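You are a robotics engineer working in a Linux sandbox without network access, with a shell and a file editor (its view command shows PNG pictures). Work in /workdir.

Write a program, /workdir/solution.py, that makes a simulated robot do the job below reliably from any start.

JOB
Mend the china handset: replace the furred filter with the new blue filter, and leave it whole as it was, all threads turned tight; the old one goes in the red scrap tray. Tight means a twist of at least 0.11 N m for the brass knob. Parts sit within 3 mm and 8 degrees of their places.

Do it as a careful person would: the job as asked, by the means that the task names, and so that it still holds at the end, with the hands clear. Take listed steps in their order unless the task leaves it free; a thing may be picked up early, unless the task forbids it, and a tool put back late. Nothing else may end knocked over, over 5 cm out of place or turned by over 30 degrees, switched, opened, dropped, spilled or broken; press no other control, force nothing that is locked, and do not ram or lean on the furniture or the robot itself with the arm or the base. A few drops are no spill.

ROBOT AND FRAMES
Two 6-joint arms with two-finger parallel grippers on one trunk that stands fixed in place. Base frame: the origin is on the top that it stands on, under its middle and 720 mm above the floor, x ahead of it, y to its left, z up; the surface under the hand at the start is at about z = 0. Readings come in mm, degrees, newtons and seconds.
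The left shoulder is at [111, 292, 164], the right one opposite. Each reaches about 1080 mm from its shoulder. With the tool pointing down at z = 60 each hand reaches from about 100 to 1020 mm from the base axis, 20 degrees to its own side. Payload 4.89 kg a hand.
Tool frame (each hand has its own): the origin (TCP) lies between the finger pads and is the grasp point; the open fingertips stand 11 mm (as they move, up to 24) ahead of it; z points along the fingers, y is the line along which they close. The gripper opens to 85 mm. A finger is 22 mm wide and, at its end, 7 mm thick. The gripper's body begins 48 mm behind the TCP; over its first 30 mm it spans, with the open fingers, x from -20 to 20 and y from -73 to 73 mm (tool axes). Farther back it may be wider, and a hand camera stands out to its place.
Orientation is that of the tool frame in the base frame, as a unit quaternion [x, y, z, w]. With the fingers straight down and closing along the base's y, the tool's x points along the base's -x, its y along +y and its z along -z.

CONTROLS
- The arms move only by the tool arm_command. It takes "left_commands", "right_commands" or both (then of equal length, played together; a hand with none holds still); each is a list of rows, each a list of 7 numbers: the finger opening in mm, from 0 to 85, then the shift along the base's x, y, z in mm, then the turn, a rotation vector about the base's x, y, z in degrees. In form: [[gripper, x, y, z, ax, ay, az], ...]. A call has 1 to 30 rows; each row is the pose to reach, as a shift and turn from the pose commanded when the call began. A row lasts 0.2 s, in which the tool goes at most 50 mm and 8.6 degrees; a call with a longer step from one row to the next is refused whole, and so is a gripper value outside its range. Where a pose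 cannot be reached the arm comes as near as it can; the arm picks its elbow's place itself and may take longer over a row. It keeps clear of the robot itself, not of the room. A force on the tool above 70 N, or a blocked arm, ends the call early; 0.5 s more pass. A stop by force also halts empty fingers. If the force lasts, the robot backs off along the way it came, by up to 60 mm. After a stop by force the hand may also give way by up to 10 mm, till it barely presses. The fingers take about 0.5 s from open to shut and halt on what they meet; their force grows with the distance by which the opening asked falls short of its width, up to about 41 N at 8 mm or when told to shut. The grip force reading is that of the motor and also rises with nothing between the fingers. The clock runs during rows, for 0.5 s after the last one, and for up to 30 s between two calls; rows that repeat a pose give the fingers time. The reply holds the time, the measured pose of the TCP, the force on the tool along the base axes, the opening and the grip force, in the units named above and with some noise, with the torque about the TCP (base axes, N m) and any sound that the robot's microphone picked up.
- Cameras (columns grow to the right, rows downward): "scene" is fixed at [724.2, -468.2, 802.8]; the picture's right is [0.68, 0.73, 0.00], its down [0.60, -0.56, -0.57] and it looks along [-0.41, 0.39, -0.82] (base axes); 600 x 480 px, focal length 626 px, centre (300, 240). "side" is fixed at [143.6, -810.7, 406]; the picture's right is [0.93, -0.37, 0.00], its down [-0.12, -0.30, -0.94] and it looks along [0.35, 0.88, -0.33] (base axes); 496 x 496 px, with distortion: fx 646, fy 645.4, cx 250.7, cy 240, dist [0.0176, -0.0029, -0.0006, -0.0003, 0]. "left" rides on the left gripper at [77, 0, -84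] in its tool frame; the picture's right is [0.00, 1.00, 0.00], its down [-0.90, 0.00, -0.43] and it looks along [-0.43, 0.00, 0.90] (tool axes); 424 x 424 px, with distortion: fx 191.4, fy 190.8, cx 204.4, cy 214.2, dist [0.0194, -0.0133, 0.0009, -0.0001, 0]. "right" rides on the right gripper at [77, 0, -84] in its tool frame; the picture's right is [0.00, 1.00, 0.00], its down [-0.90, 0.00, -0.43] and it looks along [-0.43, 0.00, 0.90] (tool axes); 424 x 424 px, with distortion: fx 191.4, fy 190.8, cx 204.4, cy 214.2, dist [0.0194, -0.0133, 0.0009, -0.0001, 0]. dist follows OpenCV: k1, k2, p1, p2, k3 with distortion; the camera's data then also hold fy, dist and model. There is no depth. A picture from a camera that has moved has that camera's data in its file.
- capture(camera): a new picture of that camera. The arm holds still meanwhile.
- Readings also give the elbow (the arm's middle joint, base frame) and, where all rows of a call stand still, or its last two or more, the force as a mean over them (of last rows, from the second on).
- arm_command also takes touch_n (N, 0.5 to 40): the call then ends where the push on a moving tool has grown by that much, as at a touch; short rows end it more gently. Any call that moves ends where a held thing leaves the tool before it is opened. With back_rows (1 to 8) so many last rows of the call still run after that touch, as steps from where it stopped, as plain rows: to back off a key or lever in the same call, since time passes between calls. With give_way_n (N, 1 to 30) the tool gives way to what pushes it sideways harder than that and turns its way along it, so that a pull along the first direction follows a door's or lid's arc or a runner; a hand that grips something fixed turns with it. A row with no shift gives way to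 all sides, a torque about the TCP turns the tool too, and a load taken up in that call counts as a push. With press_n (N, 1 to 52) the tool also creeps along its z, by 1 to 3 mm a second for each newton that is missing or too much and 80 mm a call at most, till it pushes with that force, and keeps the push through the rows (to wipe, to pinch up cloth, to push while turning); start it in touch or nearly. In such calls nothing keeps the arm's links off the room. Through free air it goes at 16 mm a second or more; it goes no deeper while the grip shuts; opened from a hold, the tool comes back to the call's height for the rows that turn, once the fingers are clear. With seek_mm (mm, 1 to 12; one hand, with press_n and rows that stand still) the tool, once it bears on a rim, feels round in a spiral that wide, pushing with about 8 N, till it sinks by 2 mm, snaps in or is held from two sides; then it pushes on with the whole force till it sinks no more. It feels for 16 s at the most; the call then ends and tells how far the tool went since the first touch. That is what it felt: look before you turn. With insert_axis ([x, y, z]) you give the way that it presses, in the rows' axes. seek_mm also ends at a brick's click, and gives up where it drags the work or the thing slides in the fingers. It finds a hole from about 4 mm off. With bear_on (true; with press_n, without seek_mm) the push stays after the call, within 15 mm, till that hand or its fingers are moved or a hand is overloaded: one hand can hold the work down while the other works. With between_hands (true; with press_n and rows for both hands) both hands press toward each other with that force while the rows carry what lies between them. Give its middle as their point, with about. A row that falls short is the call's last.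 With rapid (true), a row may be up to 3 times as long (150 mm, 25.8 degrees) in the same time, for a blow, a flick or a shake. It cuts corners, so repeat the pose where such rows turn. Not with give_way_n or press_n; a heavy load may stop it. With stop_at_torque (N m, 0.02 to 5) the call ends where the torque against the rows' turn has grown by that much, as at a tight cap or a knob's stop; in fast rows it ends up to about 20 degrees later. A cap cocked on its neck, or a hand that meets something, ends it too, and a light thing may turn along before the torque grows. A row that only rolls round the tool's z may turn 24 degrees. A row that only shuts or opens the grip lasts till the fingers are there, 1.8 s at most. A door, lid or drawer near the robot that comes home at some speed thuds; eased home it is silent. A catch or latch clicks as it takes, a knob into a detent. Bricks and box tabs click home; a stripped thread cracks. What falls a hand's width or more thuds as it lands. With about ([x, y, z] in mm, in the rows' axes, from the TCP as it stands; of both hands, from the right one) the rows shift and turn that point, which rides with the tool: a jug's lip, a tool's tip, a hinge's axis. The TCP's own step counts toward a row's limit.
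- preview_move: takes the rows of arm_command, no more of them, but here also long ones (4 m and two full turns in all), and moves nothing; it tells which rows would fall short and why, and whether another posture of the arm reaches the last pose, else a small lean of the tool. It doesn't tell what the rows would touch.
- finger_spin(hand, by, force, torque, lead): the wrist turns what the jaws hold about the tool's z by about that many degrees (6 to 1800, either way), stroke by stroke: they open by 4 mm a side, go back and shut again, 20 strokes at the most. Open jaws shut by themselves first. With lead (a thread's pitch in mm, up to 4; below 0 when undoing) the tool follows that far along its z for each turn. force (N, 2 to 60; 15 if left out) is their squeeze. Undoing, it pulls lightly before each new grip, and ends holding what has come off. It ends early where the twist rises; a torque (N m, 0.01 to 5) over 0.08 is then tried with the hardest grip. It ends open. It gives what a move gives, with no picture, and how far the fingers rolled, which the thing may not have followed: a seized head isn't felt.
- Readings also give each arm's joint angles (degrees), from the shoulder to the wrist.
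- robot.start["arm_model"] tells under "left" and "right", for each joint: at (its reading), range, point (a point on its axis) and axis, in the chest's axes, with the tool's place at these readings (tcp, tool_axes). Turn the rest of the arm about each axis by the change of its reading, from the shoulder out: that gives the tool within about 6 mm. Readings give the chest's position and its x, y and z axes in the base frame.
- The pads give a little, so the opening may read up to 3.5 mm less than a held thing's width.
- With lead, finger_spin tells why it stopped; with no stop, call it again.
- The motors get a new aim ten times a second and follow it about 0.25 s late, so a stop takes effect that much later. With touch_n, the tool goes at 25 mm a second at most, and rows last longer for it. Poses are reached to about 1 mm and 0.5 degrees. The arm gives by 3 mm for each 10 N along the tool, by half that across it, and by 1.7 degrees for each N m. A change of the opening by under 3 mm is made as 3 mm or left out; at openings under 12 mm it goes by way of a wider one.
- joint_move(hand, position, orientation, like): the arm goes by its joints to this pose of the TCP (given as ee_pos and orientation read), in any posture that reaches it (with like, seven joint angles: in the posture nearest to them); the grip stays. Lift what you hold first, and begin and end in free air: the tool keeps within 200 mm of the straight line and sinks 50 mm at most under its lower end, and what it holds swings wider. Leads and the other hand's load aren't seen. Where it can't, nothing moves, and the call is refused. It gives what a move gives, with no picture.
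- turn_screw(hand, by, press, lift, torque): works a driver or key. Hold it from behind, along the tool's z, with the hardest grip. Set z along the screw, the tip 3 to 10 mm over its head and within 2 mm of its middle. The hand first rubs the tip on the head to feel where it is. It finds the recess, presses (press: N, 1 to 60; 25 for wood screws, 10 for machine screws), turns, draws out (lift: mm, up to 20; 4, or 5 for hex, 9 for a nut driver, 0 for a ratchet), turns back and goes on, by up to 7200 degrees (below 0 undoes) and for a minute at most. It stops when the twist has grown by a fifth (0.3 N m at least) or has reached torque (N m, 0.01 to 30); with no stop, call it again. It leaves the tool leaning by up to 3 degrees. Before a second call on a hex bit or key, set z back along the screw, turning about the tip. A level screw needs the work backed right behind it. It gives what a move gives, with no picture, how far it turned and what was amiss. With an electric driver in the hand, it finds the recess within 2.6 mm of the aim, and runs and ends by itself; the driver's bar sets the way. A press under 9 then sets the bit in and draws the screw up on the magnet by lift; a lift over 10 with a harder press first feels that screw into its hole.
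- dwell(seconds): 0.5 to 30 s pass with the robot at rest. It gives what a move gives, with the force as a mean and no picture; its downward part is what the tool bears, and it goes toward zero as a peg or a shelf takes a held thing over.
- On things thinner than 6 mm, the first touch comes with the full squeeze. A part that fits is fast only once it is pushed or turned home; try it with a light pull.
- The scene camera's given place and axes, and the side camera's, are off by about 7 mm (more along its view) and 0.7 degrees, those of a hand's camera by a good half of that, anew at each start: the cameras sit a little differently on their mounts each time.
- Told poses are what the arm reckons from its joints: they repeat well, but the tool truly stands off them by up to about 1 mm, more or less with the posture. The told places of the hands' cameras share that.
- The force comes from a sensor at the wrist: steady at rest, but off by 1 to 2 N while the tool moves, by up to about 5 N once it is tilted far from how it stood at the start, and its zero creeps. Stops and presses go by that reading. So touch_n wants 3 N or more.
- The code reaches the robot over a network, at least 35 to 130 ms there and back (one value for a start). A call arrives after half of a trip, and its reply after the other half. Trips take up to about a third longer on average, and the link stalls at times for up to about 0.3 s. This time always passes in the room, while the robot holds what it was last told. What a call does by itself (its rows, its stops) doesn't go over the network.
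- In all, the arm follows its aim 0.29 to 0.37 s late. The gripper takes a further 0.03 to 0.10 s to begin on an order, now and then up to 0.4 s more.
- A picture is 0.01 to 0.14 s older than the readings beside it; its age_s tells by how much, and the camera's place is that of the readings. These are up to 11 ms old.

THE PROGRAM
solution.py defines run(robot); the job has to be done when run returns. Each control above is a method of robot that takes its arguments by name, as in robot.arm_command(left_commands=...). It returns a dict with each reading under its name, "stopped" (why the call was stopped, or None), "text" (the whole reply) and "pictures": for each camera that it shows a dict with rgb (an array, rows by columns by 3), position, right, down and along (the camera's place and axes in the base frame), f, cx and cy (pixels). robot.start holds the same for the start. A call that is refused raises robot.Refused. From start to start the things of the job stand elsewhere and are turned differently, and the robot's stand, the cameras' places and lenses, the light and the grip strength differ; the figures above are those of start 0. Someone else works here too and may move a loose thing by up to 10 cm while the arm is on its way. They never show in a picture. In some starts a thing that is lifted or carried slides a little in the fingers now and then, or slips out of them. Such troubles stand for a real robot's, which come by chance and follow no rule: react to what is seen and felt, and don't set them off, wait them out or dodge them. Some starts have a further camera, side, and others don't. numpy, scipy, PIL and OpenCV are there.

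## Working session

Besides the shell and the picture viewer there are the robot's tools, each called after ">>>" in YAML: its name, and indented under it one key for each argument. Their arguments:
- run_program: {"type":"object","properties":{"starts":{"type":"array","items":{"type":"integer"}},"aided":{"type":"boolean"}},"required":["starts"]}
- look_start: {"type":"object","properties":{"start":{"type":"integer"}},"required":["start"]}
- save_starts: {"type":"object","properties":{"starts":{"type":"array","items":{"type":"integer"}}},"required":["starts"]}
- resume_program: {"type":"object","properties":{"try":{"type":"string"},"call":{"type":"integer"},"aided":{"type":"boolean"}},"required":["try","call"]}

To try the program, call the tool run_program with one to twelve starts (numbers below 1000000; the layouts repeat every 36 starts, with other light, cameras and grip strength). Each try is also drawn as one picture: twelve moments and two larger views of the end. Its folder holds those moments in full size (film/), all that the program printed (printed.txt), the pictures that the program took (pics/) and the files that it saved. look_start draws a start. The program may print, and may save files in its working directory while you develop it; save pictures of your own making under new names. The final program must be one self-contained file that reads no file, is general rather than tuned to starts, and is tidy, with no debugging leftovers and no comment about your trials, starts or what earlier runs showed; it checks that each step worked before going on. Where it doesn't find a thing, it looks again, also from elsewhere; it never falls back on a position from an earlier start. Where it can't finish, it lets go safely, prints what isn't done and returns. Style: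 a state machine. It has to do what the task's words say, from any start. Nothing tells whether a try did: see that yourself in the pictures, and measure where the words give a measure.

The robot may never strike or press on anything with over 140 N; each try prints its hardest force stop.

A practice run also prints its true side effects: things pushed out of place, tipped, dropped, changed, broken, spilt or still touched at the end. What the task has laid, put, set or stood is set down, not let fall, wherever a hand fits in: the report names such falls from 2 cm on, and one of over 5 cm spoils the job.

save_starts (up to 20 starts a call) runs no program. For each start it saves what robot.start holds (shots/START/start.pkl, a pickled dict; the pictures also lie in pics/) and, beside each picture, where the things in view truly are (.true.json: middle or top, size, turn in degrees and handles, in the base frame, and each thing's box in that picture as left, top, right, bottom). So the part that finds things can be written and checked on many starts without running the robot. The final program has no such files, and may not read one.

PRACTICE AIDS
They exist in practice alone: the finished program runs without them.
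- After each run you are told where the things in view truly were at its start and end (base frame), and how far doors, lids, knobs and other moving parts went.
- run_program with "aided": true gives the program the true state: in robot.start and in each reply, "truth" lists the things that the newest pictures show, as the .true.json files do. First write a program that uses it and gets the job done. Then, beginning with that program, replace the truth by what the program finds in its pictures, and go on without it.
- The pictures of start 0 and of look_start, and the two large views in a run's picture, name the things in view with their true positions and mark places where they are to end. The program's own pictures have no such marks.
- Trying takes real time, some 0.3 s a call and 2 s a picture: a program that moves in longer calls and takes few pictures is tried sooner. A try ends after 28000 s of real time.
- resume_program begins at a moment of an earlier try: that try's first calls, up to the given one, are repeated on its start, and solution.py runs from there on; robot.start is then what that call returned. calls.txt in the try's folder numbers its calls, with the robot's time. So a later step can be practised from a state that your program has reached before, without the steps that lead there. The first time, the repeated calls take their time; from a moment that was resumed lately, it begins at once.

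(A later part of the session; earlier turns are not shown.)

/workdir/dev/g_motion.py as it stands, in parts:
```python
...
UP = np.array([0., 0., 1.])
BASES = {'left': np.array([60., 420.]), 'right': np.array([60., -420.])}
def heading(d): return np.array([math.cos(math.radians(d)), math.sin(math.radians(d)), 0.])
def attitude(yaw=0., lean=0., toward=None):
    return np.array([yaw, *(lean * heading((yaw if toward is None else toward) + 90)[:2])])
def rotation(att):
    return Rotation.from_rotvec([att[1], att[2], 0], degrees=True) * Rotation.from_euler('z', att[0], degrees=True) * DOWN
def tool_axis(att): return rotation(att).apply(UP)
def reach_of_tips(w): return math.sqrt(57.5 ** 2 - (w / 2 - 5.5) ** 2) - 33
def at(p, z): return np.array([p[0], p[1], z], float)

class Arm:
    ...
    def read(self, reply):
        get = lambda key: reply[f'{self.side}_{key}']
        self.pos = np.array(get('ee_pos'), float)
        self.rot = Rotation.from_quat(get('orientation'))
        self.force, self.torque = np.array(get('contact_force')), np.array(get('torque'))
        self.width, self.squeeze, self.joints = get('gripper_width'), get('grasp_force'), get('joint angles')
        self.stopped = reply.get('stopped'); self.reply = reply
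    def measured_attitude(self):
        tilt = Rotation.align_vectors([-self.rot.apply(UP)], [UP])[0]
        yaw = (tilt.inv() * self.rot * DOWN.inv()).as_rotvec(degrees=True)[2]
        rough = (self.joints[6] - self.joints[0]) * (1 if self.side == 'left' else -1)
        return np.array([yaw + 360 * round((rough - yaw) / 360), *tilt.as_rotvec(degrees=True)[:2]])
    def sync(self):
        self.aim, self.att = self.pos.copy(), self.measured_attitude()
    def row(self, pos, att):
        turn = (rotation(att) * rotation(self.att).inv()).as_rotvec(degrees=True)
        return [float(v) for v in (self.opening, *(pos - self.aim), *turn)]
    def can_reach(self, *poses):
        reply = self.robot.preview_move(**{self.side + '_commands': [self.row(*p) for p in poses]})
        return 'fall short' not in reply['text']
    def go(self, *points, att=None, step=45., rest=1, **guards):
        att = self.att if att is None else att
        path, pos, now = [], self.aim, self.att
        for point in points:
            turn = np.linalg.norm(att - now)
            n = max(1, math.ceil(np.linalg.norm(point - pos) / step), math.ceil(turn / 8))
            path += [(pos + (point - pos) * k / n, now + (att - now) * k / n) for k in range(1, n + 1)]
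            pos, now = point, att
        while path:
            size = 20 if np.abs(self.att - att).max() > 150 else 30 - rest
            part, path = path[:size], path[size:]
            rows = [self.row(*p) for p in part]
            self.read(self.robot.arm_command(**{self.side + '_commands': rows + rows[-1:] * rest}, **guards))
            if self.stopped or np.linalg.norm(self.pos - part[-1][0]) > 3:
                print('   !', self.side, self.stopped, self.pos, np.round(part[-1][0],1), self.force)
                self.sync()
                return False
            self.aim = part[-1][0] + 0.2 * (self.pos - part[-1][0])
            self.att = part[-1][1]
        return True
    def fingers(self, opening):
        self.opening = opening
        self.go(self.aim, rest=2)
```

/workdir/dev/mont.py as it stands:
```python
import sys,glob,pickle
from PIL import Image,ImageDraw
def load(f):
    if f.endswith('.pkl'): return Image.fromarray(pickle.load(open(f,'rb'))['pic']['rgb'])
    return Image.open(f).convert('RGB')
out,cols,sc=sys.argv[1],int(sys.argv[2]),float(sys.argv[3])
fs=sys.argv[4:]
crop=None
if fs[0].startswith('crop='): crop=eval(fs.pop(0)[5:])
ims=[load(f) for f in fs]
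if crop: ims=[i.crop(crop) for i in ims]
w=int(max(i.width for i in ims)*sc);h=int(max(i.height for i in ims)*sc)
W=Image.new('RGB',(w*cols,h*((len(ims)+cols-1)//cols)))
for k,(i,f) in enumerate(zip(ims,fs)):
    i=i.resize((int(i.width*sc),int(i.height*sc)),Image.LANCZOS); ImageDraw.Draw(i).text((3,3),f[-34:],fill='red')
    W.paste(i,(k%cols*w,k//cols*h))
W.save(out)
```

View /tmp/m.png

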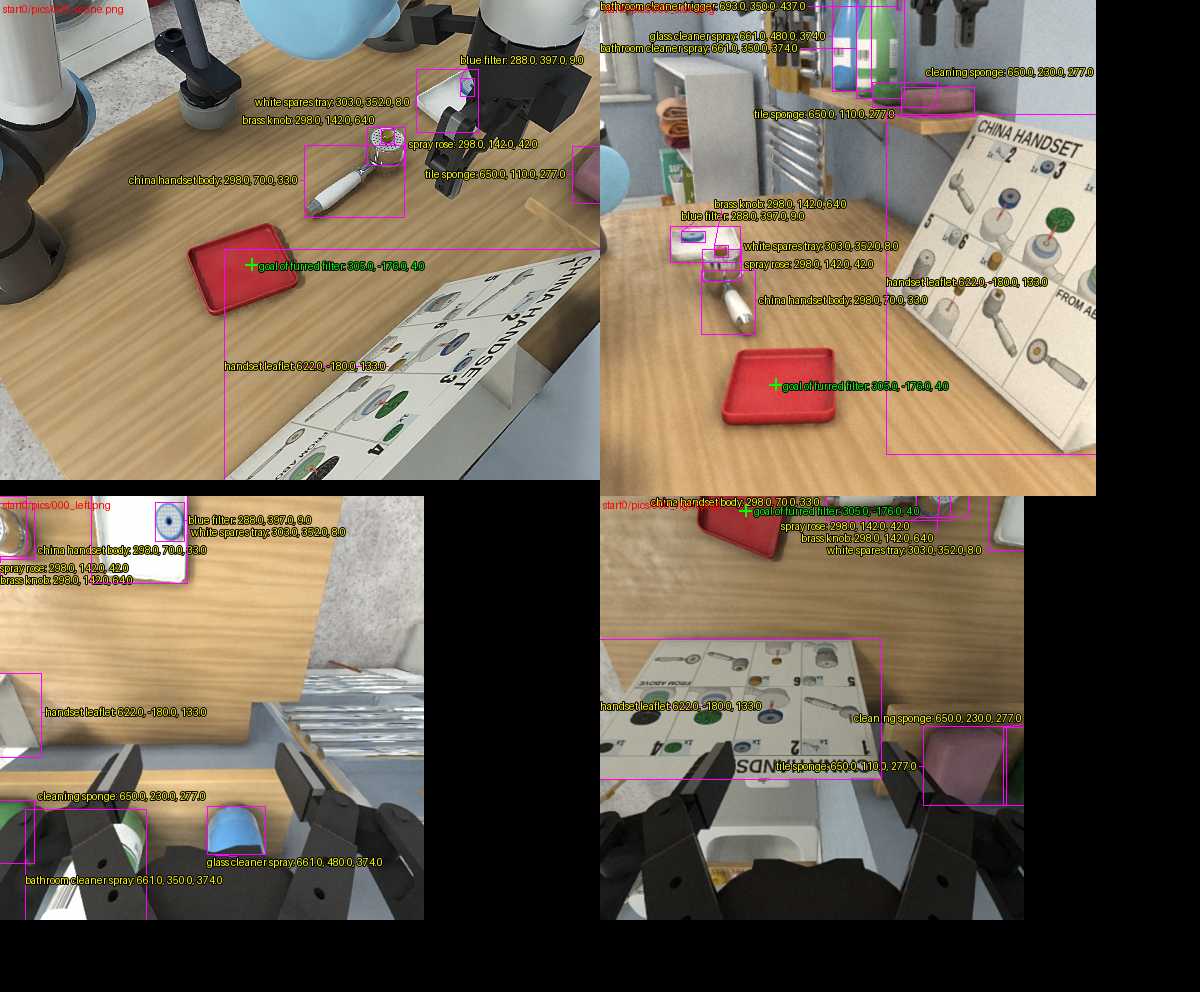

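>>> run_program:
  starts: [14,4]
  aided: true

```text
start 14: the program ran to its end; ended at 635 s after 249 calls; force stops 0; side effects: none; picture: runs/014_start14/film.png
truly, at the start (base frame, mm): china handset body middle [298.0, -30.0, 33.0], turned -90.0 degrees; blue filter middle [290.0, 256.0, 9.0], turned 157.0 degrees; spray rose middle [298.0, 42.0, 42.0], turned -90.0 degrees; brass knob middle [298.0, 42.0, 64.0], turned -90.0 degrees; scrap top [334.0, -339.0, 4.0], turned -124.0 degrees; cleaning sponge middle [650.0, 130.0, 277.0]; tile sponge middle [650.0, 10.0, 277.0]; bathroom cleaner spray middle [661.0, 250.0, 374.0], turned -180.0 degrees; bathroom cleaner trigger middle [693.0, 250.0, 437.0], turned to -0.0 degrees (shut 0.0, open 22.0); handset leaflet middle [580.0, -334.0, 133.0], turned -96.0 degrees; glass cleaner spray middle [661.0, 380.0, 374.0], turned -180.0 degrees; glass cleaner trigger middle [693.0, 380.0, 437.0], turned to -0.0 degrees (shut 0.0, open 22.0); red scrap tray middle [334.0, -339.0, 8.0], turned -124.0 degrees; white spares tray middle [321.0, 212.0, 8.0], turned -91.0 degrees
truly, at the end (base frame, mm): china handset body middle [298.0, -30.0, 33.0], turned -90.0 degrees; blue filter middle [291.0, 258.0, 9.0], turned 156.0 degrees; spray rose middle [297.0, 42.0, 42.0], turned -100.0 degrees; brass knob middle [297.0, 41.0, 64.0], turned -85.0 degrees; furred filter middle [354.0, -333.0, 9.0], turned -83.0 degrees; scrap top [334.0, -339.0, 4.0], turned -124.0 degrees; white spares tray middle [321.0, 214.0, 8.0], turned -92.0 degrees; red scrap tray middle [334.0, -339.0, 8.0], turned -124.0 degrees; handset leaflet middle [580.0, -334.0, 133.0], turned -96.0 degrees; bathroom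 cleaner spray middle [661.0, 250.0, 374.0], turned -180.0 degrees; cleaning sponge middle [650.0, 130.0, 277.0]; glass cleaner spray middle [661.0, 380.0, 374.0], turned -180.0 degrees; bathroom cleaner trigger middle [693.0, 250.0, 437.0], turned to -0.0 degrees (shut 0.0, open 22.0); tile sponge middle [650.0, 10.0, 277.0]; glass cleaner trigger middle [693.0, 380.0, 437.0], turned to -0.0 degrees (shut 0.0, open 22.0)
truly, parts that move: bathroom cleaner trigger turns from 0 (shut) to 22 (open) degrees: -0 at the start, -0 to -0 on the way, -0 at the end; glass cleaner trigger turns from 0 (shut) to 22 (open) degrees: -0 at the start, -0 to -0 on the way, -0 at the end
391.9 [ 1.2  0.1 19.3] tilt 0 w 50.0 42.1
  held black aim t=393.6 [ 0.3 -0.3 18.8] tilt 0 w 50.0 41.7
  held black above t=395.2 [ 0.7  0.3 18.7] tilt 0 w 50.0 41.4
  held black seat t=398.6 [ 0.6  0.3 19.2] tilt 0 w 50.0 41.7
  seat black [298.  42.  46.]
  held rose grip t=409.1 [ 0.1 -0.  14.4] tilt 0 w 57.5 40.7
  held rose lift t=411.7 [ 0.6 -0.5 14.7] tilt 0 w 57.5 41.4
  held rose aim t=413.4 [ 0.1  0.1 14.5] tilt 0 w 57.5 40.9
  held rose above t=415.0 [ 0.6 -0.4 15.3] tilt 0 w 57.5 41.2
   ! left stopped in row 19 (left hand): the force on the tool changed by as much as was asked; the commanded pose now lies on the row's line, as far along as the tool got [297.7  41.4  56.2] [297.7  41.6  53.1] [-0.5  1.2  2.2]
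  held rose seat t=419.5 [-0.3 -0.4 14.2] tilt 0 w 57.5 41.7
  seat rose [298.  41.  42.]
  held knob grip t=429.4 [-0.1 -0.  18.5] tilt 0 w 19.7 41.8
  held knob lift t=431.9 [-0.2 -0.3 18.4] tilt 0 w 19.7 41.8
  held knob aim t=433.3 [ 0.4  0.1 17.9] tilt 0 w 19.7 41.8
  held knob above t=434.5 [ 0.5 -0.4 18.5] tilt 0 w 19.7 42.1
   ! left stopped in row 12 (left hand): the force on the tool changed by as much as was asked; the commanded pose now lies on the row's line, as far along as the tool got [297.8  41.4  88.3] [297.8  41.2  81.7] [0.2 0.6 2.5]
  held knob seat t=437.6 [-0.2 -0.4 18.3] tilt 0 w 19.7 42.0
[298.  41.  70.]
do None 1090.0 [297.5  41.4  83.9] 30.3
do None 900.0 [297.5  41.6  81.2] 29.2
do the twist at the wrist rose to the torque asked for 181.0 [296.7  41.7  81.1] 29.2
   ! right None [444.1 238.1 104.9] [446. 242. 105.] [-0.4  0.   0.8]
  held old grip t=619.1 [ 0.7  0.  19.3] tilt 0 w 43.9 41.8
  held old lift t=621.6 [ 0.5  0.  19.8] tilt 0 w 43.9 41.5
red lean 0
  held old over t=626.3 [-0.1  0.1 18.4] tilt 0 w 43.5 40.3
  held old low t=627.7 [-0.1  0.2 18.5] tilt 0 w 43.5 40.7
   ! right stopped in row 6 (right hand): the force on the tool changed by as much as was asked; the commanded pose now lies on the row's line, as far along as the tool got [ 353.5 -333.3   26.6] [ 353.1 -333.3   21.4] [-0.9  0.1  1. ]
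  put old [ 354. -333.    9.] 0
{'body': ([298.0, -30.0, 33.0], 0, -90.0), 'new': ([291.0, 258.0, 9.0], 0, 156.0), 'rose': ([297.0, 42.0, 42.0], 0, -100.0), 'knob': ([297.0, 41.0, 64.0], 0, -85.0), 'red': ([334.0, -339.0, 4.0], None, -124.0), 'white': ([321.0, 214.0, 8.0], 0, -92.0), 'black': ([298.0, 42.0, 40.0], 0, -90.0), 'green': ([297.0, 42.0, 31.0], 0, -88.0), 'old': ([354.0, -333.0, 9.0], 0, -83.0)}

start 4: the program crashed; ended at 293 s after 97 calls; force stops 0; side effects: hs body is still touched; hs furred is still touched; picture: runs/014_start4/film.png
truly, at the start (base frame, mm): china handset body middle [198.0, -130.0, 33.0], turned -90.0 degrees; blue filter middle [146.0, 157.0, 5.0], turned 165.0 degrees; spray rose middle [198.0, -58.0, 42.0], turned -90.0 degrees; brass knob middle [198.0, -58.0, 64.0], turned -90.0 degrees; scrap top [248.0, -433.0, 4.0], turned -97.0 degrees; tile sponge middle [550.0, -90.0, 277.0]; cleaning sponge middle [550.0, 30.0, 277.0]; bathroom cleaner spray middle [561.0, 150.0, 374.0], turned -180.0 degrees; handset leaflet middle [485.0, -403.0, 133.0], turned -88.0 degrees; glass cleaner spray middle [561.0, 280.0, 374.0], turned -180.0 degrees; red scrap tray middle [248.0, -433.0, 8.0], turned -97.0 degrees; white spares tray middle [255.0, 135.0, 8.0], turned -90.0 degrees
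truly, at the end (base frame, mm): china handset body middle [197.0, -130.0, 33.0], turned -89.0 degrees; blue filter middle [146.0, 157.0, 5.0], turned 165.0 degrees; green swirl disc middle [374.0, 142.0, 5.0], turned -89.0 degrees; spray rose middle [375.0, -58.0, 16.0], turned -89.0 degrees; brass knob middle [295.0, -58.0, 7.0], turned -88.0 degrees; furred filter middle [195.0, -58.0, 80.0], turned -89.0 degrees; scrap top [248.0, -433.0, 4.0], turned -97.0 degrees; white spares tray middle [255.0, 135.0, 8.0], turned -90.0 degrees; red scrap tray middle [248.0, -433.0, 8.0], turned -97.0 degrees; handset leaflet middle [485.0, -403.0, 133.0], turned -88.0 degrees; tile sponge middle [550.0, -90.0, 277.0]; cleaning sponge middle [550.0, 30.0, 277.0]
truly, parts that move: glass cleaner trigger turns from 0 (shut) to 22 (open) degrees: -0 at the start, -0 to -0 on the way, -0 at the end
0.1 33.8
spots [(100, 0), (180, 0), (180, 100), (180, 200)]
  held knob over t=225.2 [ 0.6  0.1 17.1] tilt 1 w 20.1 33.4
  held knob low t=226.6 [-0.   0.3 16.9] tilt 1 w 20.1 33.7
   ! left stopped in row 6 (left hand): the force on the tool changed by as much as was asked; the commanded pose now lies on the row's line, as far along as the tool got [294.9 -58.5  24.3] [295.1 -58.   18.1] [ 0.4 -0.5  0.9]
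  put knob [295. -58.   7.] 0
  held rose grip t=238.9 [ 0.4 -0.1 14.2] tilt 0 w 58.1 33.3
  held rose lift t=240.9 [ 0.4  0.9 14.4] tilt 0 w 58.1 33.7
  held rose over t=242.7 [ 0.   0.5 15. ] tilt 0 w 58.1 33.4
  held rose low t=244.1 [ 0.1 -0.1 14.5] tilt 0 w 58.1 33.2
   ! left stopped in row 6 (left hand): the force on the tool changed by as much as was asked; the commanded pose now lies on the row's line, as far along as the tool got [375.4 -58.   30.1] [375.  -57.9  24.4] [ 0.4 -0.4  1. ]
  put rose [375. -58.  16.] 0
  held black grip t=255.8 [-0.1  0.6 17.9] tilt 0 w 50.0 34.0
  held black lift t=257.6 [-0.3  0.7 18. ] tilt 0 w 50.0 33.9
  held black over t=259.6 [ 0.   0.5 18.1] tilt 0 w 50.0 33.7
  held black low t=261.0 [ 0.1 -0.  18.5] tilt 0 w 50.0 34.1
   ! left stopped in row 6 (left hand): the force on the tool changed by as much as was asked; the commanded pose now lies on the row's line, as far along as the tool got [375.   42.1  22.9] [375.   42.1  17.3] [ 0.5 -0.2  0.4]
  put black [375.  42.   5.] 0
  held green grip t=273.0 [-0.   0.3 18.7] tilt 0 w 46.9 34.3
  held green lift t=275.0 [ 0.5 -0.  18.6] tilt 0 w 46.9 33.3
  held green over t=277.1 [ 0.3 -0.  19.1] tilt 0 w 46.9 33.8
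  held green low t=278.6 [ 0.6  0.  18.7] tilt 0 w 46.9 34.0
   ! left stopped in row 6 (left hand): the force on the tool changed by as much as was asked; the commanded pose now lies on the row's line, as far along as the tool got [374.7 142.   23.6] [375.  142.   17.9] [ 0.4 -0.4  0.7]
  put green [374. 142.   5.] 0
  held old grip t=290.7 [-0.1  0.2 18.7] tilt 0 w 43.9 33.6
  held old lift t=292.7 [-0.1  0.1 19.3] tilt 0 w 43.9 33.6
Traceback (most recent call last):
  File "solution.py", line 155, in run
    fetch(L,k); H=C(k); rise(L,k); put(L,k,S.pop(0))
                                           ~~~~~^^^
IndexError: pop from empty list
```

```bash
cd /workdir; grep -v "force on the tool changed" runs/014_start14/printed.txt | cut -c1-220 | head -80; head -22 runs/014_start4/printed.txt | cut -c1-200; ls runs/014_start14
```

```text
hold out 0 depth 6
handle 26.9 41.9 [-0.4  0.8  0.3]
undo None -830.0 [297.4  42.3  83.9] 30.9
undo None -900.0 [297.7  41.7  86.3] 30.9
undo it has come off its thread and is still held -540.0 [297.3  42.1  92.1] 19.7
  held knob off t=221.3 [ 0.2  0.2 17.1] tilt 1 w 19.7 41.7
  held knob lift t=222.4 [ 0.2  0.1 16.9] tilt 1 w 19.7 41.5
spots [(100, 0), (-100, 0), (180, 0), (150, 100), (150, 200)]
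  held knob over t=227.7 [ 0.1 -0.3 16.6] tilt 1 w 19.7 41.4
  held knob low t=229.1 [ 0.6  0.2 17.2] tilt 1 w 19.7 41.9
  put knob [398.  42.   7.] 0
  held rose grip t=241.2 [-0.4 -0.1 13.9] tilt 0 w 58.1 42.2
  held rose lift t=243.2 [-0.4 -0.1 14.6] tilt 0 w 58.1 41.4
  held rose over t=244.8 [-0.8  0.3 14.3] tilt 0 w 57.5 40.5
  held rose low t=246.1 [-1.   0.2 14.5] tilt 0 w 57.5 40.7
  put rose [198.  42.  16.] 0
  held black grip t=257.6 [-0.1 -0.1 17.9] tilt 0 w 50.0 42.0
  held black lift t=259.4 [-0.2 -0.1 18.6] tilt 0 w 50.0 41.6
  held black over t=261.4 [ 0.   0.1 18.1] tilt 0 w 50.0 41.7
  held black low t=262.8 [-0.2  0.  18.2] tilt 0 w 50.0 41.6
  put black [478.  42.   5.] 0
  held green grip t=274.4 [-0.2 -0.2 19. ] tilt 0 w 46.9 41.3
  held green lift t=276.4 [ 0.4 -0.3 18.9] tilt 0 w 46.9 41.2
  held green over t=278.2 [ 0.6 -0.3 19.5] tilt 0 w 46.9 41.8
  held green low t=279.6 [-0.2 -0.  19.3] tilt 0 w 46.9 41.5
  put green [447. 142.   5.] 0
  held old grip t=291.3 [-0.1  0.3 18.8] tilt 0 w 43.9 41.7
  held old lift t=293.2 [ 0.7  0.4 19.1] tilt 0 w 43.9 41.3
  held old over t=295.4 [ 0.4 -0.3 19.1] tilt 0 w 43.9 42.0
  held old low t=296.8 [ 0.8 -0.  19.1] tilt 0 w 43.9 41.5
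  put old [446. 242.   5.] 0
plan [-50.   0.   0.] -6.507895109224322
drag [289.7 256.4  37. ] [0.4 0.4 0.4]
[305.7 233.3  37.1] [-0.1  0.5  0.1]
plan [-50.   0.   0.] -6.507895109224322
  held new grip t=318.9 [ 0.2 -0.4 28.7] tilt 0 w 0.0 31.7
  MISSED new [290. 256.   9.] [290. 256.   8.]
  held new grip t=328.4 [-0.6 -0.1 28.8] tilt 0 w 0.0 32.5
  MISSED new [290. 257.   9.] [290. 257.   8.]
  held new grip t=338.5 [-0.1 -0.  27.8] tilt 0 w 0.0 33.5
  MISSED new [291. 257.   9.] [291. 257.   9.]
  held new grip t=347.8 [ 0.1  0.1 28.8] tilt 0 w 0.0 32.4
  MISSED new [291. 258.   9.] [291. 258.   8.]
  held new lift t=353.4 [1.000e+00 1.000e-01 1.685e+02] tilt 0 w 57.5 0.0
  held new aim t=355.8 [ 43.6 215.9 241.1] tilt 0 w 57.5 0.0
   ! left None [338.1 -69.  249.3] [ 340.9 -174.2  249.1] [0.1 0.1 0.3]
  held new above t=358.2 [ 48.2 325.9 241.5] tilt 0 w 57.5 0.1
  held new seat t=360.6 [ 48.1 325.9 260.1] tilt 0 w 57.5 0.1
  seat new [291. 258.   9.]
   ! left None [338.2 -69.  247.3] [338. -69. 110.] [0.8 1.6 0.5]
  held green grip t=370.6 [-0.4  0.3 18.7] tilt 0 w 46.9 41.5
  held green lift t=373.2 [-0.3 -0.  19.1] tilt 0 w 46.9 42.4
  held green aim t=375.1 [-0.2 -0.3 19.3] tilt 0 w 46.9 41.5
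  held green above t=376.7 [ 0.1 -0.1 18.9] tilt 0 w 46.9 41.6
  held green seat t=378.6 [-0.  -0.2 18.8] tilt 0 w 46.9 41.4
  seat green [298.  42.  68.]
  held black grip t=389.3 [ 0.3  0.3 18.4] tilt 0 w 50.0 41.3
  held black lift t=391.9 [ 1.2  0.1 19.3] tilt 0 w 50.0 42.1
  held black aim t=393.6 [ 0.3 -0.3 18.8] tilt 0 w 50.0 41.7
  held black above t=395.2 [ 0.7  0.3 18.7] tilt 0 w 50.0 41.4
  held black seat t=398.6 [ 0.6  0.3 19.2] tilt 0 w 50.0 41.7
  seat black [298.  42.  46.]
  held rose grip t=409.1 [ 0.1 -0.  14.4] tilt 0 w 57.5 40.7
  held rose lift t=411.7 [ 0.6 -0.5 14.7] tilt 0 w 57.5 41.4
  held rose aim t=413.4 [ 0.1  0.1 14.5] tilt 0 w 57.5 40.9
  held rose above t=415.0 [ 0.6 -0.4 15.3] tilt 0 w 57.5 41.2
  held rose seat t=419.5 [-0.3 -0.4 14.2] tilt 0 w 57.5 41.7
  seat rose [298.  41.  42.]
  held knob grip t=429.4 [-0.1 -0.  18.5] tilt 0 w 19.7 41.8
  held knob lift t=431.9 [-0.2 -0.3 18.4] tilt 0 w 19.7 41.8
  held knob aim t=433.3 [ 0.4  0.1 17.9] tilt 0 w 19.7 41.8
  held knob above t=434.5 [ 0.5 -0.4 18.5] tilt 0 w 19.7 42.1
  held knob seat t=437.6 [-0.2 -0.4 18.3] tilt 0 w 19.7 42.0
[298.  41.  70.]
do None 1090.0 [297.5  41.4  83.9] 30.3
do None 900.0 [297.5  41.6  81.2] 29.2
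do the twist at the wrist rose to the torque asked for 181.0 [296.7  41.7  81.1] 29.2
   ! right None [444.1 238.1 104.9] [446. 242. 105.] [-0.4  0.   0.8]
  held old grip t=619.1 [ 0.7  0.  19.3] tilt 0 w 43.9 41.8
  held old lift t=621.6 [ 0.5  0.  19.8] tilt 0 w 43.9 41.5
hold out 15 depth 3.8
handle 27.2 33.3 [ 1.5 -1.   0.7]
undo None -810.0 [195.4 -58.   84. ] 30.9
undo None -900.0 [196.3 -58.1  86.3] 30.9
undo it has come off its thread and is still held -540.0 [195.9 -58.3  92.9] 20.1
  held knob off t=219.0 [-0.  -0.4 16.9] tilt 2 w 20.1 33.7
  held knob lift t=220.2 [-0.  -0.4 17.3] tilt 2 w 20.1 33.8
spots [(100, 0), (180, 0), (180, 100), (180, 200)]
  held knob over t=225.2 [ 0.6  0.1 17.1] tilt 1 w 20.1 33.4
  held knob low t=226.6 [-0.   0.3 16.9] tilt 1 w 20.1 33.7
   ! left stopped in row 6 (left hand): the force on the tool changed by as much as was asked; the commanded pose now lies on the row's line, as far along as the tool got [294.9 -58.5  24.3] [295.1 -5
  put knob [295. -58.   7.] 0
  held rose grip t=238.9 [ 0.4 -0.1 14.2] tilt 0 w 58.1 33.3
  held rose lift t=240.9 [ 0.4  0.9 14.4] tilt 0 w 58.1 33.7
  held rose over t=242.7 [ 0.   0.5 15. ] tilt 0 w 58.1 33.4
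  held rose low t=244.1 [ 0.1 -0.1 14.5] tilt 0 w 58.1 33.2
   ! left stopped in row 6 (left hand): the force on the tool changed by as much as was asked; the commanded pose now lies on the row's line, as far along as the tool got [375.4 -58.   30.1] [375.  -5
  put rose [375. -58.  16.] 0
  held black grip t=255.8 [-0.1  0.6 17.9] tilt 0 w 50.0 34.0
  held black lift t=257.6 [-0.3  0.7 18. ] tilt 0 w 50.0 33.9
  held black over t=259.6 [ 0.   0.5 18.1] tilt 0 w 50.0 33.7
  held black low t=261.0 [ 0.1 -0.  18.5] tilt 0 w 50.0 34.1
001_surveyL.pkl
002_surveyR.pkl
003_cal0.pkl
004_cal1.pkl
005_cal2.pkl
006_cal3.pkl
007_hold0.pkl
008_held_scene.pkl
009_look_knob.pkl
010_off_knob.pkl
011_lift_knob.pkl
012_over_knob.pkl
013_low_knob.pkl
014_put_knob.pkl
015_look_rose.pkl
016_grip_rose.pkl
017_lift_rose.pkl
018_over_rose.pkl
019_low_rose.pkl
020_put_rose.pkl
021_look_black.pkl
022_grip_black.pkl
023_lift_black.pkl
024_over_black.pkl
025_low_black.pkl
026_put_black.pkl
027_look_green.pkl
028_grip_green.pkl
029_lift_green.pkl
030_over_green.pkl
031_low_green.pkl
032_put_green.pkl
033_look_old.pkl
034_grip_old.pkl
035_lift_old.pkl
036_over_old.pkl
037_low_old.pkl
038_put_old.pkl
039_tray.pkl
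040_dragged.pkl
041_look_new.pkl
042_grip_new.pkl
043_look_new.pkl
044_grip_new.pkl
045_look_new.pkl
046_grip_new.pkl
047_look_new.pkl
048_grip_new.pkl
049_lift_new.pkl
050_aim_new.pkl
051_above_new.pkl
052_seat_new.pkl
053_on_new.pkl
054_look_green.pkl
055_grip_green.pkl
056_lift_green.pkl
057_aim_green.pkl
058_above_green.pkl
059_seat_green.pkl
060_on_green.pkl
061_look_black.pkl
062_grip_black.pkl
063_lift_black.pkl
064_aim_black.pkl
065_above_black.pkl
066_seat_black.pkl
067_on_black.pkl
068_look_rose.pkl
069_grip_rose.pkl
070_lift_rose.pkl
071_aim_rose.pkl
072_above_rose.pkl
073_seat_rose.pkl
074_on_rose.pkl
075_look_knob.pkl
076_grip_knob.pkl
077_lift_knob.pkl
078_aim_knob.pkl
079_above_knob.pkl
080_seat_knob.pkl
081_done.pkl
082_look_old.pkl
083_grip_old.pkl
084_lift_old.pkl
085_over_old.pkl
086_low_old.pkl
087_put_old.pkl
088_endR.pkl
089_endL.pkl
calls.txt
film
film.png
pics
printed.txt
solution.py
```

View /workdir/runs/014_start14/film.png

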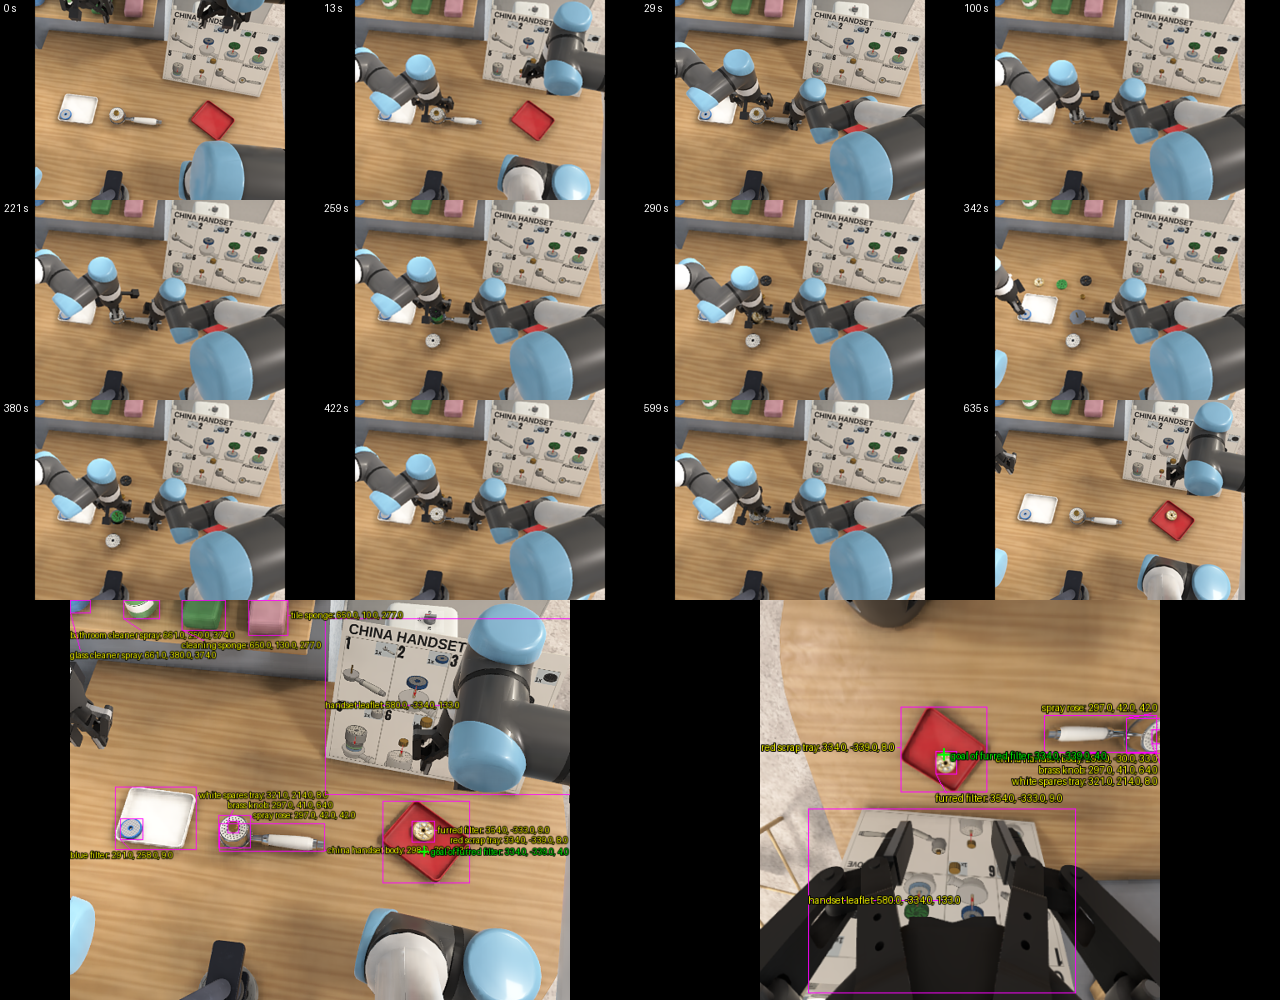

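```bash
cd /workdir; ls -l --time-style=full-iso runs/014_start14/{solution.py,001*,008*,009*,010*,011*,038*,080*,081*,089*,film.png} runs/014_start4/{solution.py,001*,009*,010*,film.png} | awk '{print $7,$9}'; python3 dev/mont.py /tmp/m.png 3 1.0 runs/014_start14/{001,002,003,007,039,041}*.pkl
```

```text
15:25:27.096737337 runs/014_start14/001_surveyL.pkl
15:25:58.104700775 runs/014_start14/008_held_scene.pkl
15:26:08.409035676 runs/014_start14/009_look_knob.pkl
15:39:09.776274583 runs/014_start14/010_off_knob.pkl
15:39:15.160877087 runs/014_start14/011_lift_knob.pkl
15:43:15.134698927 runs/014_start14/038_put_old.pkl
15:47:31.297272478 runs/014_start14/080_seat_knob.pkl
15:55:55.244919269 runs/014_start14/081_done.pkl
15:56:42.724213579 runs/014_start14/089_endL.pkl
00:00:00.000000000 runs/014_start14/film.png
15:25:21.914379540 runs/014_start14/solution.py
15:25:26.587484383 runs/014_start4/001_surveyL.pkl
15:26:16.908515415 runs/014_start4/009_look_knob.pkl
15:39:38.789431584 runs/014_start4/010_off_knob.pkl
00:00:00.000000000 runs/014_start4/film.png
15:25:20.578089034 runs/014_start4/solution.py
```

View /tmp/m.png

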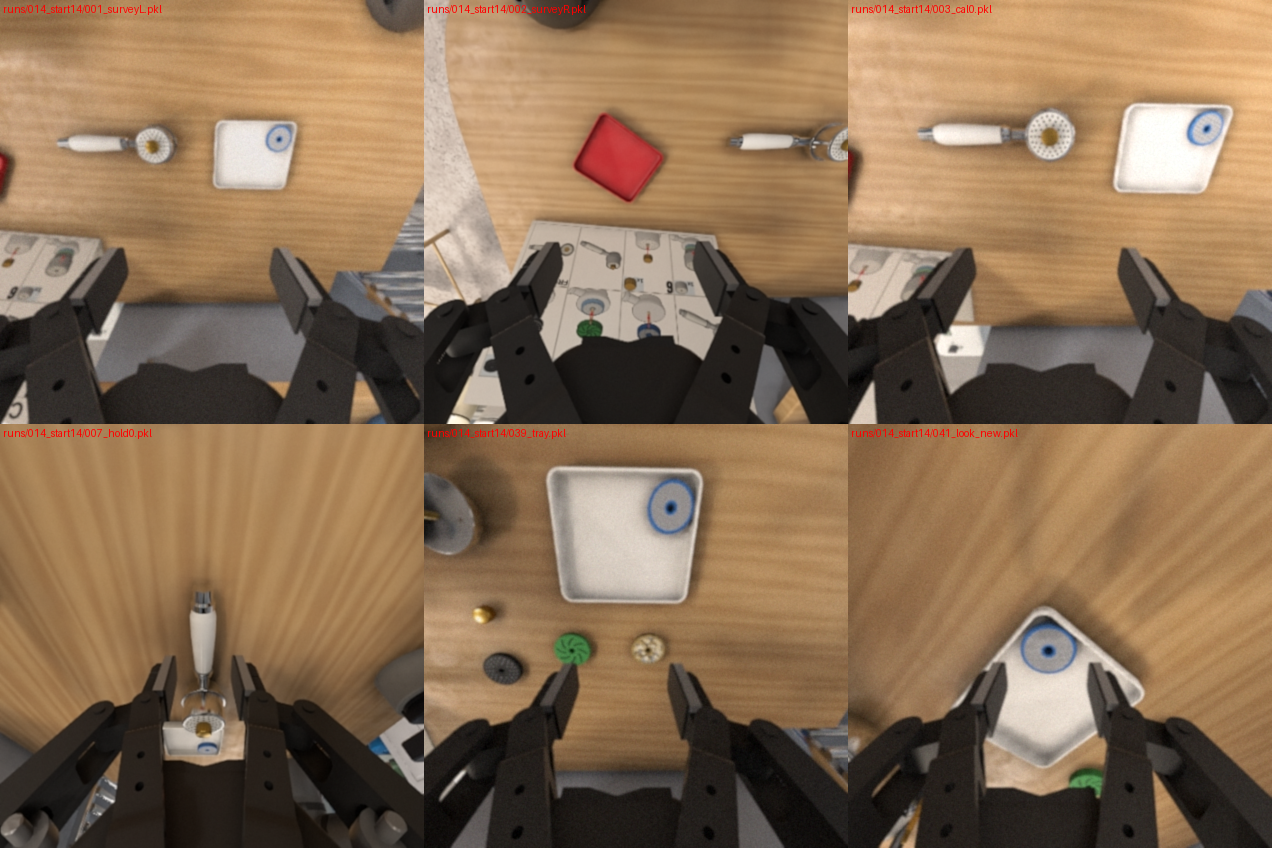

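```bash
cd /workdir; cat > dev/gather.py <<'E'
NAMES={'knob':'brass knob','rose':'spray rose','black':'black nozzle disc','green':'green swirl disc','old':'furred filter','new':'blue filter','body':'china handset body','white':'white spares tray','red':'scrap'}
PART={'knob':(20,14.5,57),'rose':(58,31,26),'black':(50,9,44),'green':(47,9,35),'old':(44,9,26),'new':(44,9,26)}
LOG=open('log.txt','w',buffering=1)
import builtins
def print(*a): builtins.print(*a,file=LOG)
np.set_printoptions(suppress=True,precision=1)
def run(robot):
    L,Rr=Arm(robot,'left'),Arm(robot,'right')
    T={}; cnt=[0]; seen=set()
    def upd(o):
        seen.clear()
        for t in o.get('truth',[]):
            for k,n in NAMES.items():
                if t['name']==n:
                    T[k]=t; seen.add(k)
    def C(k): return np.array(T[k].get('centre',T[k].get('top')),float)
    def pic(arm,tag,cam=None):
        cam=cam or arm.side
        o=robot.capture(camera=cam); upd(o); cnt[0]+=1
        pickle.dump({'pic':o['pictures'][cam],'read':{k:v for k,v in arm.reply.items() if k!='pictures'},'cap':{k:v for k,v in o.items() if k!='pictures'},'T':dict(T)},open(f'{cnt[0]:03d}_{tag}.pkl','wb'))
    def held(arm,k,tag):
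        pic(arm,f'{tag}_{k}')
        print(f'  held {k} {tag} #{cnt[0]} t={arm.reply["time"]}',np.round(arm.rot.inv().apply(C(k)-arm.pos),1),'tilt',T[k]['tilt'],'w',arm.width,arm.squeeze)
        ok=arm.width>PART[k][0]-6 and arm.squeeze>10
        if not ok:
            print('  LOST',k,tag,arm.reply['text'][:300]); arm.fingers(85); arm.go(at(arm.aim,105)); arm.go(at(arm.aim,220),att=attitude()); pic(arm,'lost_'+k); print('  LOST at',k in seen,T[k])
        return ok
    upd(robot.start)
    Rr.go(at(Rr.aim,max(Rr.aim[2],320))-[60,0,0]) 
    if L.aim[1]<100:
        L.go(np.array([340,120,300.]),att=attitude()); Rr.go(np.array([340,-320,300.]),att=attitude())
    else:
        Rr.go(np.array([340,-320,300.]),att=attitude()); L.go(np.array([340,120,300.]),att=attitude())
    first={k:C(k) for k in T}
    def moved(tag):
        for k in T:
            if k not in first: first[k]=C(k)
            if np.linalg.norm(C(k)-first[k])>4 and k in('new','body','white','red'): print('  MOVED',tag,k,first[k],C(k),T[k]['yaw']); first[k]=C(k)
    pic(L,'surveyL'); pic(Rr,'surveyR'); moved('survey')
    H=C('rose')
    L.go(at(H+[60,0,0],220)); pic(L,'cal0'); moved('cal0'); H=C('rose')
    for i,(yaw,z,off) in enumerate(((-90,105,20),(0,105,0),(90,105,20))):
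        L.go(at(H+heading(yaw)*off,z),att=attitude(yaw)); pic(L,f'cal{i+1}'); moved('cal'); H=C('rose')
    L.go(at(H,130),att=attitude())
    a=T['body']['yaw']; P=at(H+heading(a)*132,13.5)
    Rr.opening=38
    for out in (0,8,15,22):
        att=attitude(a+180,15,a)+[0,*attitude(0,out,a+90)[1:]]; ax=tool_axis(att); rot=rotation(att)
        low=min(rot.apply([i,j,reach_of_tips(38)-reach_of_tips(27)])[2] for i in(-11,11) for j in(-26,26))
        depth=min(6,(13.5+low-1.5)/-ax[2])
        G=P+ax*(depth-reach_of_tips(27))
        if Rr.can_reach((G-ax*80,att),(G+ax*8,att)): break
    print('hold out',out,'depth',round(depth,1))
    Rr.go(G-ax*80,att=att); pic(L,'hold0'); moved('hold0'); Rr.go(G,step=20,touch_n=8); Rr.fingers(0); print('handle',Rr.width,Rr.squeeze,Rr.force)
    parked={}
    def spot(k):
        r=PART[k][0]/2
        w=T['white']; b=np.radians(w['yaw']); Rm=np.array([[np.cos(b),np.sin(b)],[-np.sin(b),np.cos(b)]])
        cands=sorted([(x,y) for x in range(85,195,5) for y in range(-30,330,5)]+[(x,y) for x in range(-120,-90,10) for y in range(-10,100,10) if H[0]+x>175],key=lambda p:np.hypot(*p))
        foot=np.array([(i*(r+12),j*(r+28)) for i in(-1,0,1) for j in(-1,-.5,0,.5,1)])
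        others={**{j:p for j,p in parked.items() if j!=k},**({'new':C('new')[:2]} if k!='new' else {})}
        for c in cands:
            p=H[:2]+c
            if (np.abs((p+foot-C('white')[:2])@Rm.T)<[70,60]).all(1).any() or np.linalg.norm(p-BASES['left'])<270: continue
            if all(abs(p[0]-u[0])>=r+PART[j][0]/2+16 or abs(p[1]-u[1])>=r+PART[j][0]/2+(44 if 'rose' in(j,k) else 32) for j,u in others.items()): 
                print('spot',k,c); return p
    def plan(k):
        w=T['white']; b=np.radians(w['yaw']); Rm=np.array([[np.cos(b),np.sin(b)],[-np.sin(b),np.cos(b)]])
        r=PART[k][0]/2; best=(-99,)
        for y in range(-120,121,5):
          for e in (0,-5,5,-10,10,-14,14):
           for gap in (6.5,3.5,2):
            Pts=np.array([C(k)+heading(y+90)*s*i+heading(y)*(j+e) for s in(1,-1) for i in(r+gap,r+gap+7.5) for j in(-11,0,11)])[:,:2]
            q=np.abs((Pts-C('white')[:2])@Rm.T)-[68.5,58.5]
            sd=np.hypot(*np.maximum(q,0).T)+np.minimum(q.max(1),0); cl=max(sd.min(),-sd.max())-1.5
            for l in(0,5,10,15,20,25):
                at_=attitude(y,l); W=C(k)+heading(y)*e-tool_axis(at_)*262
                if np.linalg.norm(W[:2]-BASES['left'])>=260:
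                    c2=min(cl-16*math.tan(math.radians(l))*0,gap)
                    sc=min(c2,3.5)*2+c2*.2-l*.1-abs(y)*.005-abs(e)*.15
                    if sc>best[0]: best=(sc,at_,e,gap,cl)
                    break
        return best[1:]
    def fetch(arm,k):
        d,h,_=PART[k]
        for tries in range(4):
            att,e,gap=attitude(),0,6.5
            if k=='new' and k not in parked:
                arm.go(at(arm.aim,max(arm.aim[2],105)),at(C('white')+[77,0,0],150),att=attitude()); pic(L,'tray'); moved('tray')
                att,e,gap,cl=plan(k); print('plan',att,e,gap,cl)
            ax=tool_axis(att)
            c=C(k); arm.opening=d+2*gap
            if np.linalg.norm(arm.aim[:2]-c[:2])>20: arm.go(at(arm.aim,max(arm.aim[2],105)),at(c,105),att=att)
            arm.go(at(c,c[2]+h/2)-ax*50,att=att); pic(arm,'look_'+k); moved('look')
            if np.linalg.norm(C(k)-c)>6: print('  MOVED look',k,c,C(k)); continue
            c=C(k); lift=(10 if k=='rose' else 1.2)+11*abs(math.sin(math.radians(np.hypot(*att[1:]))))
            G=at(c,c[2]-h/2+lift)-ax*reach_of_tips(d)+heading(att[0])*e
            arm.go(at(G,c[2]+h/2+8)-ax*reach_of_tips(d)*[0,0,1]); arm.go(G,step=8,touch_n=6)
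            if k=='knob' and c[2]>40: return True
            arm.fingers(0)
            if held(arm,k,'grip'): return 'ok' if e==0 and not att[1:].any() else 'odd'
    def rise(arm,k):
        arm.go(arm.aim+UP*(74-(C(k)[2]-PART[k][1]/2)),step=10); return held(arm,k,'lift')
    def put(arm,k,p,floor=0,att=None):
        d,h,_=PART[k]
        arm.go(at(p,arm.aim[2]),att=att)
        if not held(arm,k,'over'): return
        arm.go(arm.aim-UP*(T[k]['foot_top_z'][0]-floor-8))
        arm.go(arm.aim-UP*14,step=2.5,touch_n=4)
        if not held(arm,k,'low'): return
        arm.fingers(d+13); arm.go(at(arm.aim,C(k)[2]+h/2+50)); pic(arm,'put_'+k); print('  put',k,C(k),T[k]['tilt']); parked[k]=C(k)[:2]
        return True
    fetch(L,'knob')
    for i in range(4):
        L.read(robot.finger_spin(hand='left',by=-1800,force=30,lead=-1)); L.sync()
        print('undo',L.stopped,L.reply.get('fingers rolled'),L.reply.get('strokes'),L.pos,L.width,L.reply['time'])
        if L.stopped: break
    L.opening=0
    if not (held(L,'knob','off') and rise(L,'knob') and (L.go(L.aim,att=attitude()) or True) and put(L,'knob',spot('knob'))): parked['knob']=C('knob')[:2]
    for k in('rose','black','green','old'):
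        for tries in range(3):
            if not fetch(L,k): continue
            if tries==0: H=C(k)
            if rise(L,k) and put(L,k,spot(k)): break
    L.go(at(L.aim,105),at(H+[35,0,0],105)); pic(L,'bare')
    for k in('new','green','black','rose','knob'):
      for tries in range(5):
        d,h,seat=PART[k]
        how=fetch(L,k)
        if not how or not rise(L,k): continue
        lean=np.hypot(*L.att[1:]); att=attitude(0,lean)
        if how=='odd': put(L,k,spot(k),att=att); continue
        off=L.rot.inv().apply(C(k)-L.pos)
        L.go(at(H,74+h/2)+heading(att[0])*(20 if k=='knob' else 35)-rotation(att).apply(off),att=att)
        if not held(L,k,'aim'): continue
        if T[k]['tilt']>5: print('  TILTED'); put(L,k,spot(k)); continue
        L.go(L.aim+at(H-C(k),0),step=15)
        if not held(L,k,'above'): continue
        if k=='knob': break
        L.go(L.aim-UP*(T[k]['foot_top_z'][0]-seat+3),step=3,touch_n=5)
        if T[k]['foot_top_z'][0]>seat+3 and L.pos[2]-19-h/2>seat+8:
            print('  BLOCKED',L.pos); L.read(robot.arm_command(left_commands=[L.row(L.aim,L.att)]*3,press_n=6,seek_mm=4)); L.sync(); print('  seek',L.stopped,L.pos,L.reply['text'][:200])
        held(L,k,'seat'); print('  seat',k,C(k))
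        L.fingers(d+13); L.go(at(L.aim,105)); pic(L,'on_'+k); H=C(k) if abs(C(k)[2]-seat-h/2)<2 else H
        parked.pop(k,None); break
    L.go(L.aim-UP*20,step=1.5,touch_n=4); held(L,'knob','seat'); print(C('knob'))
    for i in range(7):
        L.read(robot.finger_spin(hand='left',by=720,force=25,lead=1,torque=0.2)); L.sync()
        print('do',L.stopped,L.reply.get('fingers rolled'),L.reply.get('strokes'),L.pos,L.width,L.att,L.reply['time'])
        if L.stopped: break
        if L.pos[2]<84: L.opening=L.width; L.go(at(L.aim,84))
    L.opening=34; L.go(at(L.aim,83.5),att=attitude(30))
    for rep in range(2):
        L.fingers(0); t0=L.torque[2]; y0=L.measured_attitude()[0]
        L.go(L.aim,att=L.att-[24,0,0],stop_at_torque=0.15); L.read(robot.dwell(seconds=0.5))
        print('tight',t0,L.torque,y0,L.measured_attitude()[0],Rr.force); L.sync(); L.fingers(34)
    L.go(at(L.aim,105)); L.go(L.aim,att=attitude()); pic(L,'done')
    L.go(at(L.aim,250),np.array([380,420,300.]))
    Rr.fingers(40); Rr.go(Rr.aim-tool_axis(Rr.att)*100); Rr.go(at(Rr.aim,150)+[40,0,0],att=attitude())
    for tries in range(3):
        if not fetch(Rr,'old') or not rise(Rr,'old'): continue
        p=C('red'); dv=p[:2]-BASES['right']; o=np.degrees(np.arctan2(dv[1],dv[0])); p=p+heading(o)*20
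        l=max(0,math.degrees(math.asin(min(1,(262-np.linalg.norm(dv)-20)/262)))) if np.linalg.norm(dv)<262 else 0
        att=attitude(o if l else 0,l); print('red lean',l)
        Rr.go(at(C('rose')+[110,-200,0],Rr.aim[2]))
        if put(Rr,'old',p-tool_axis(att)*18,4,att): break
    Rr.go(at(Rr.aim,150)); Rr.go(np.array([340,-320,300.]),att=attitude()); pic(Rr,'endR'); moved('end')
    print({k:(C(k).tolist(),T[k].get('tilt'),T[k]['yaw']) for k in T})
E
sed -i "s/print('   !', self.side, self.stopped,/print('   !', self.side, (self.stopped or '')[:75],/" dev/g_motion.py
cat dev/g_motion.py dev/gather.py > solution.py; python3 -m py_compile solution.py
```

```text
(no output)
```

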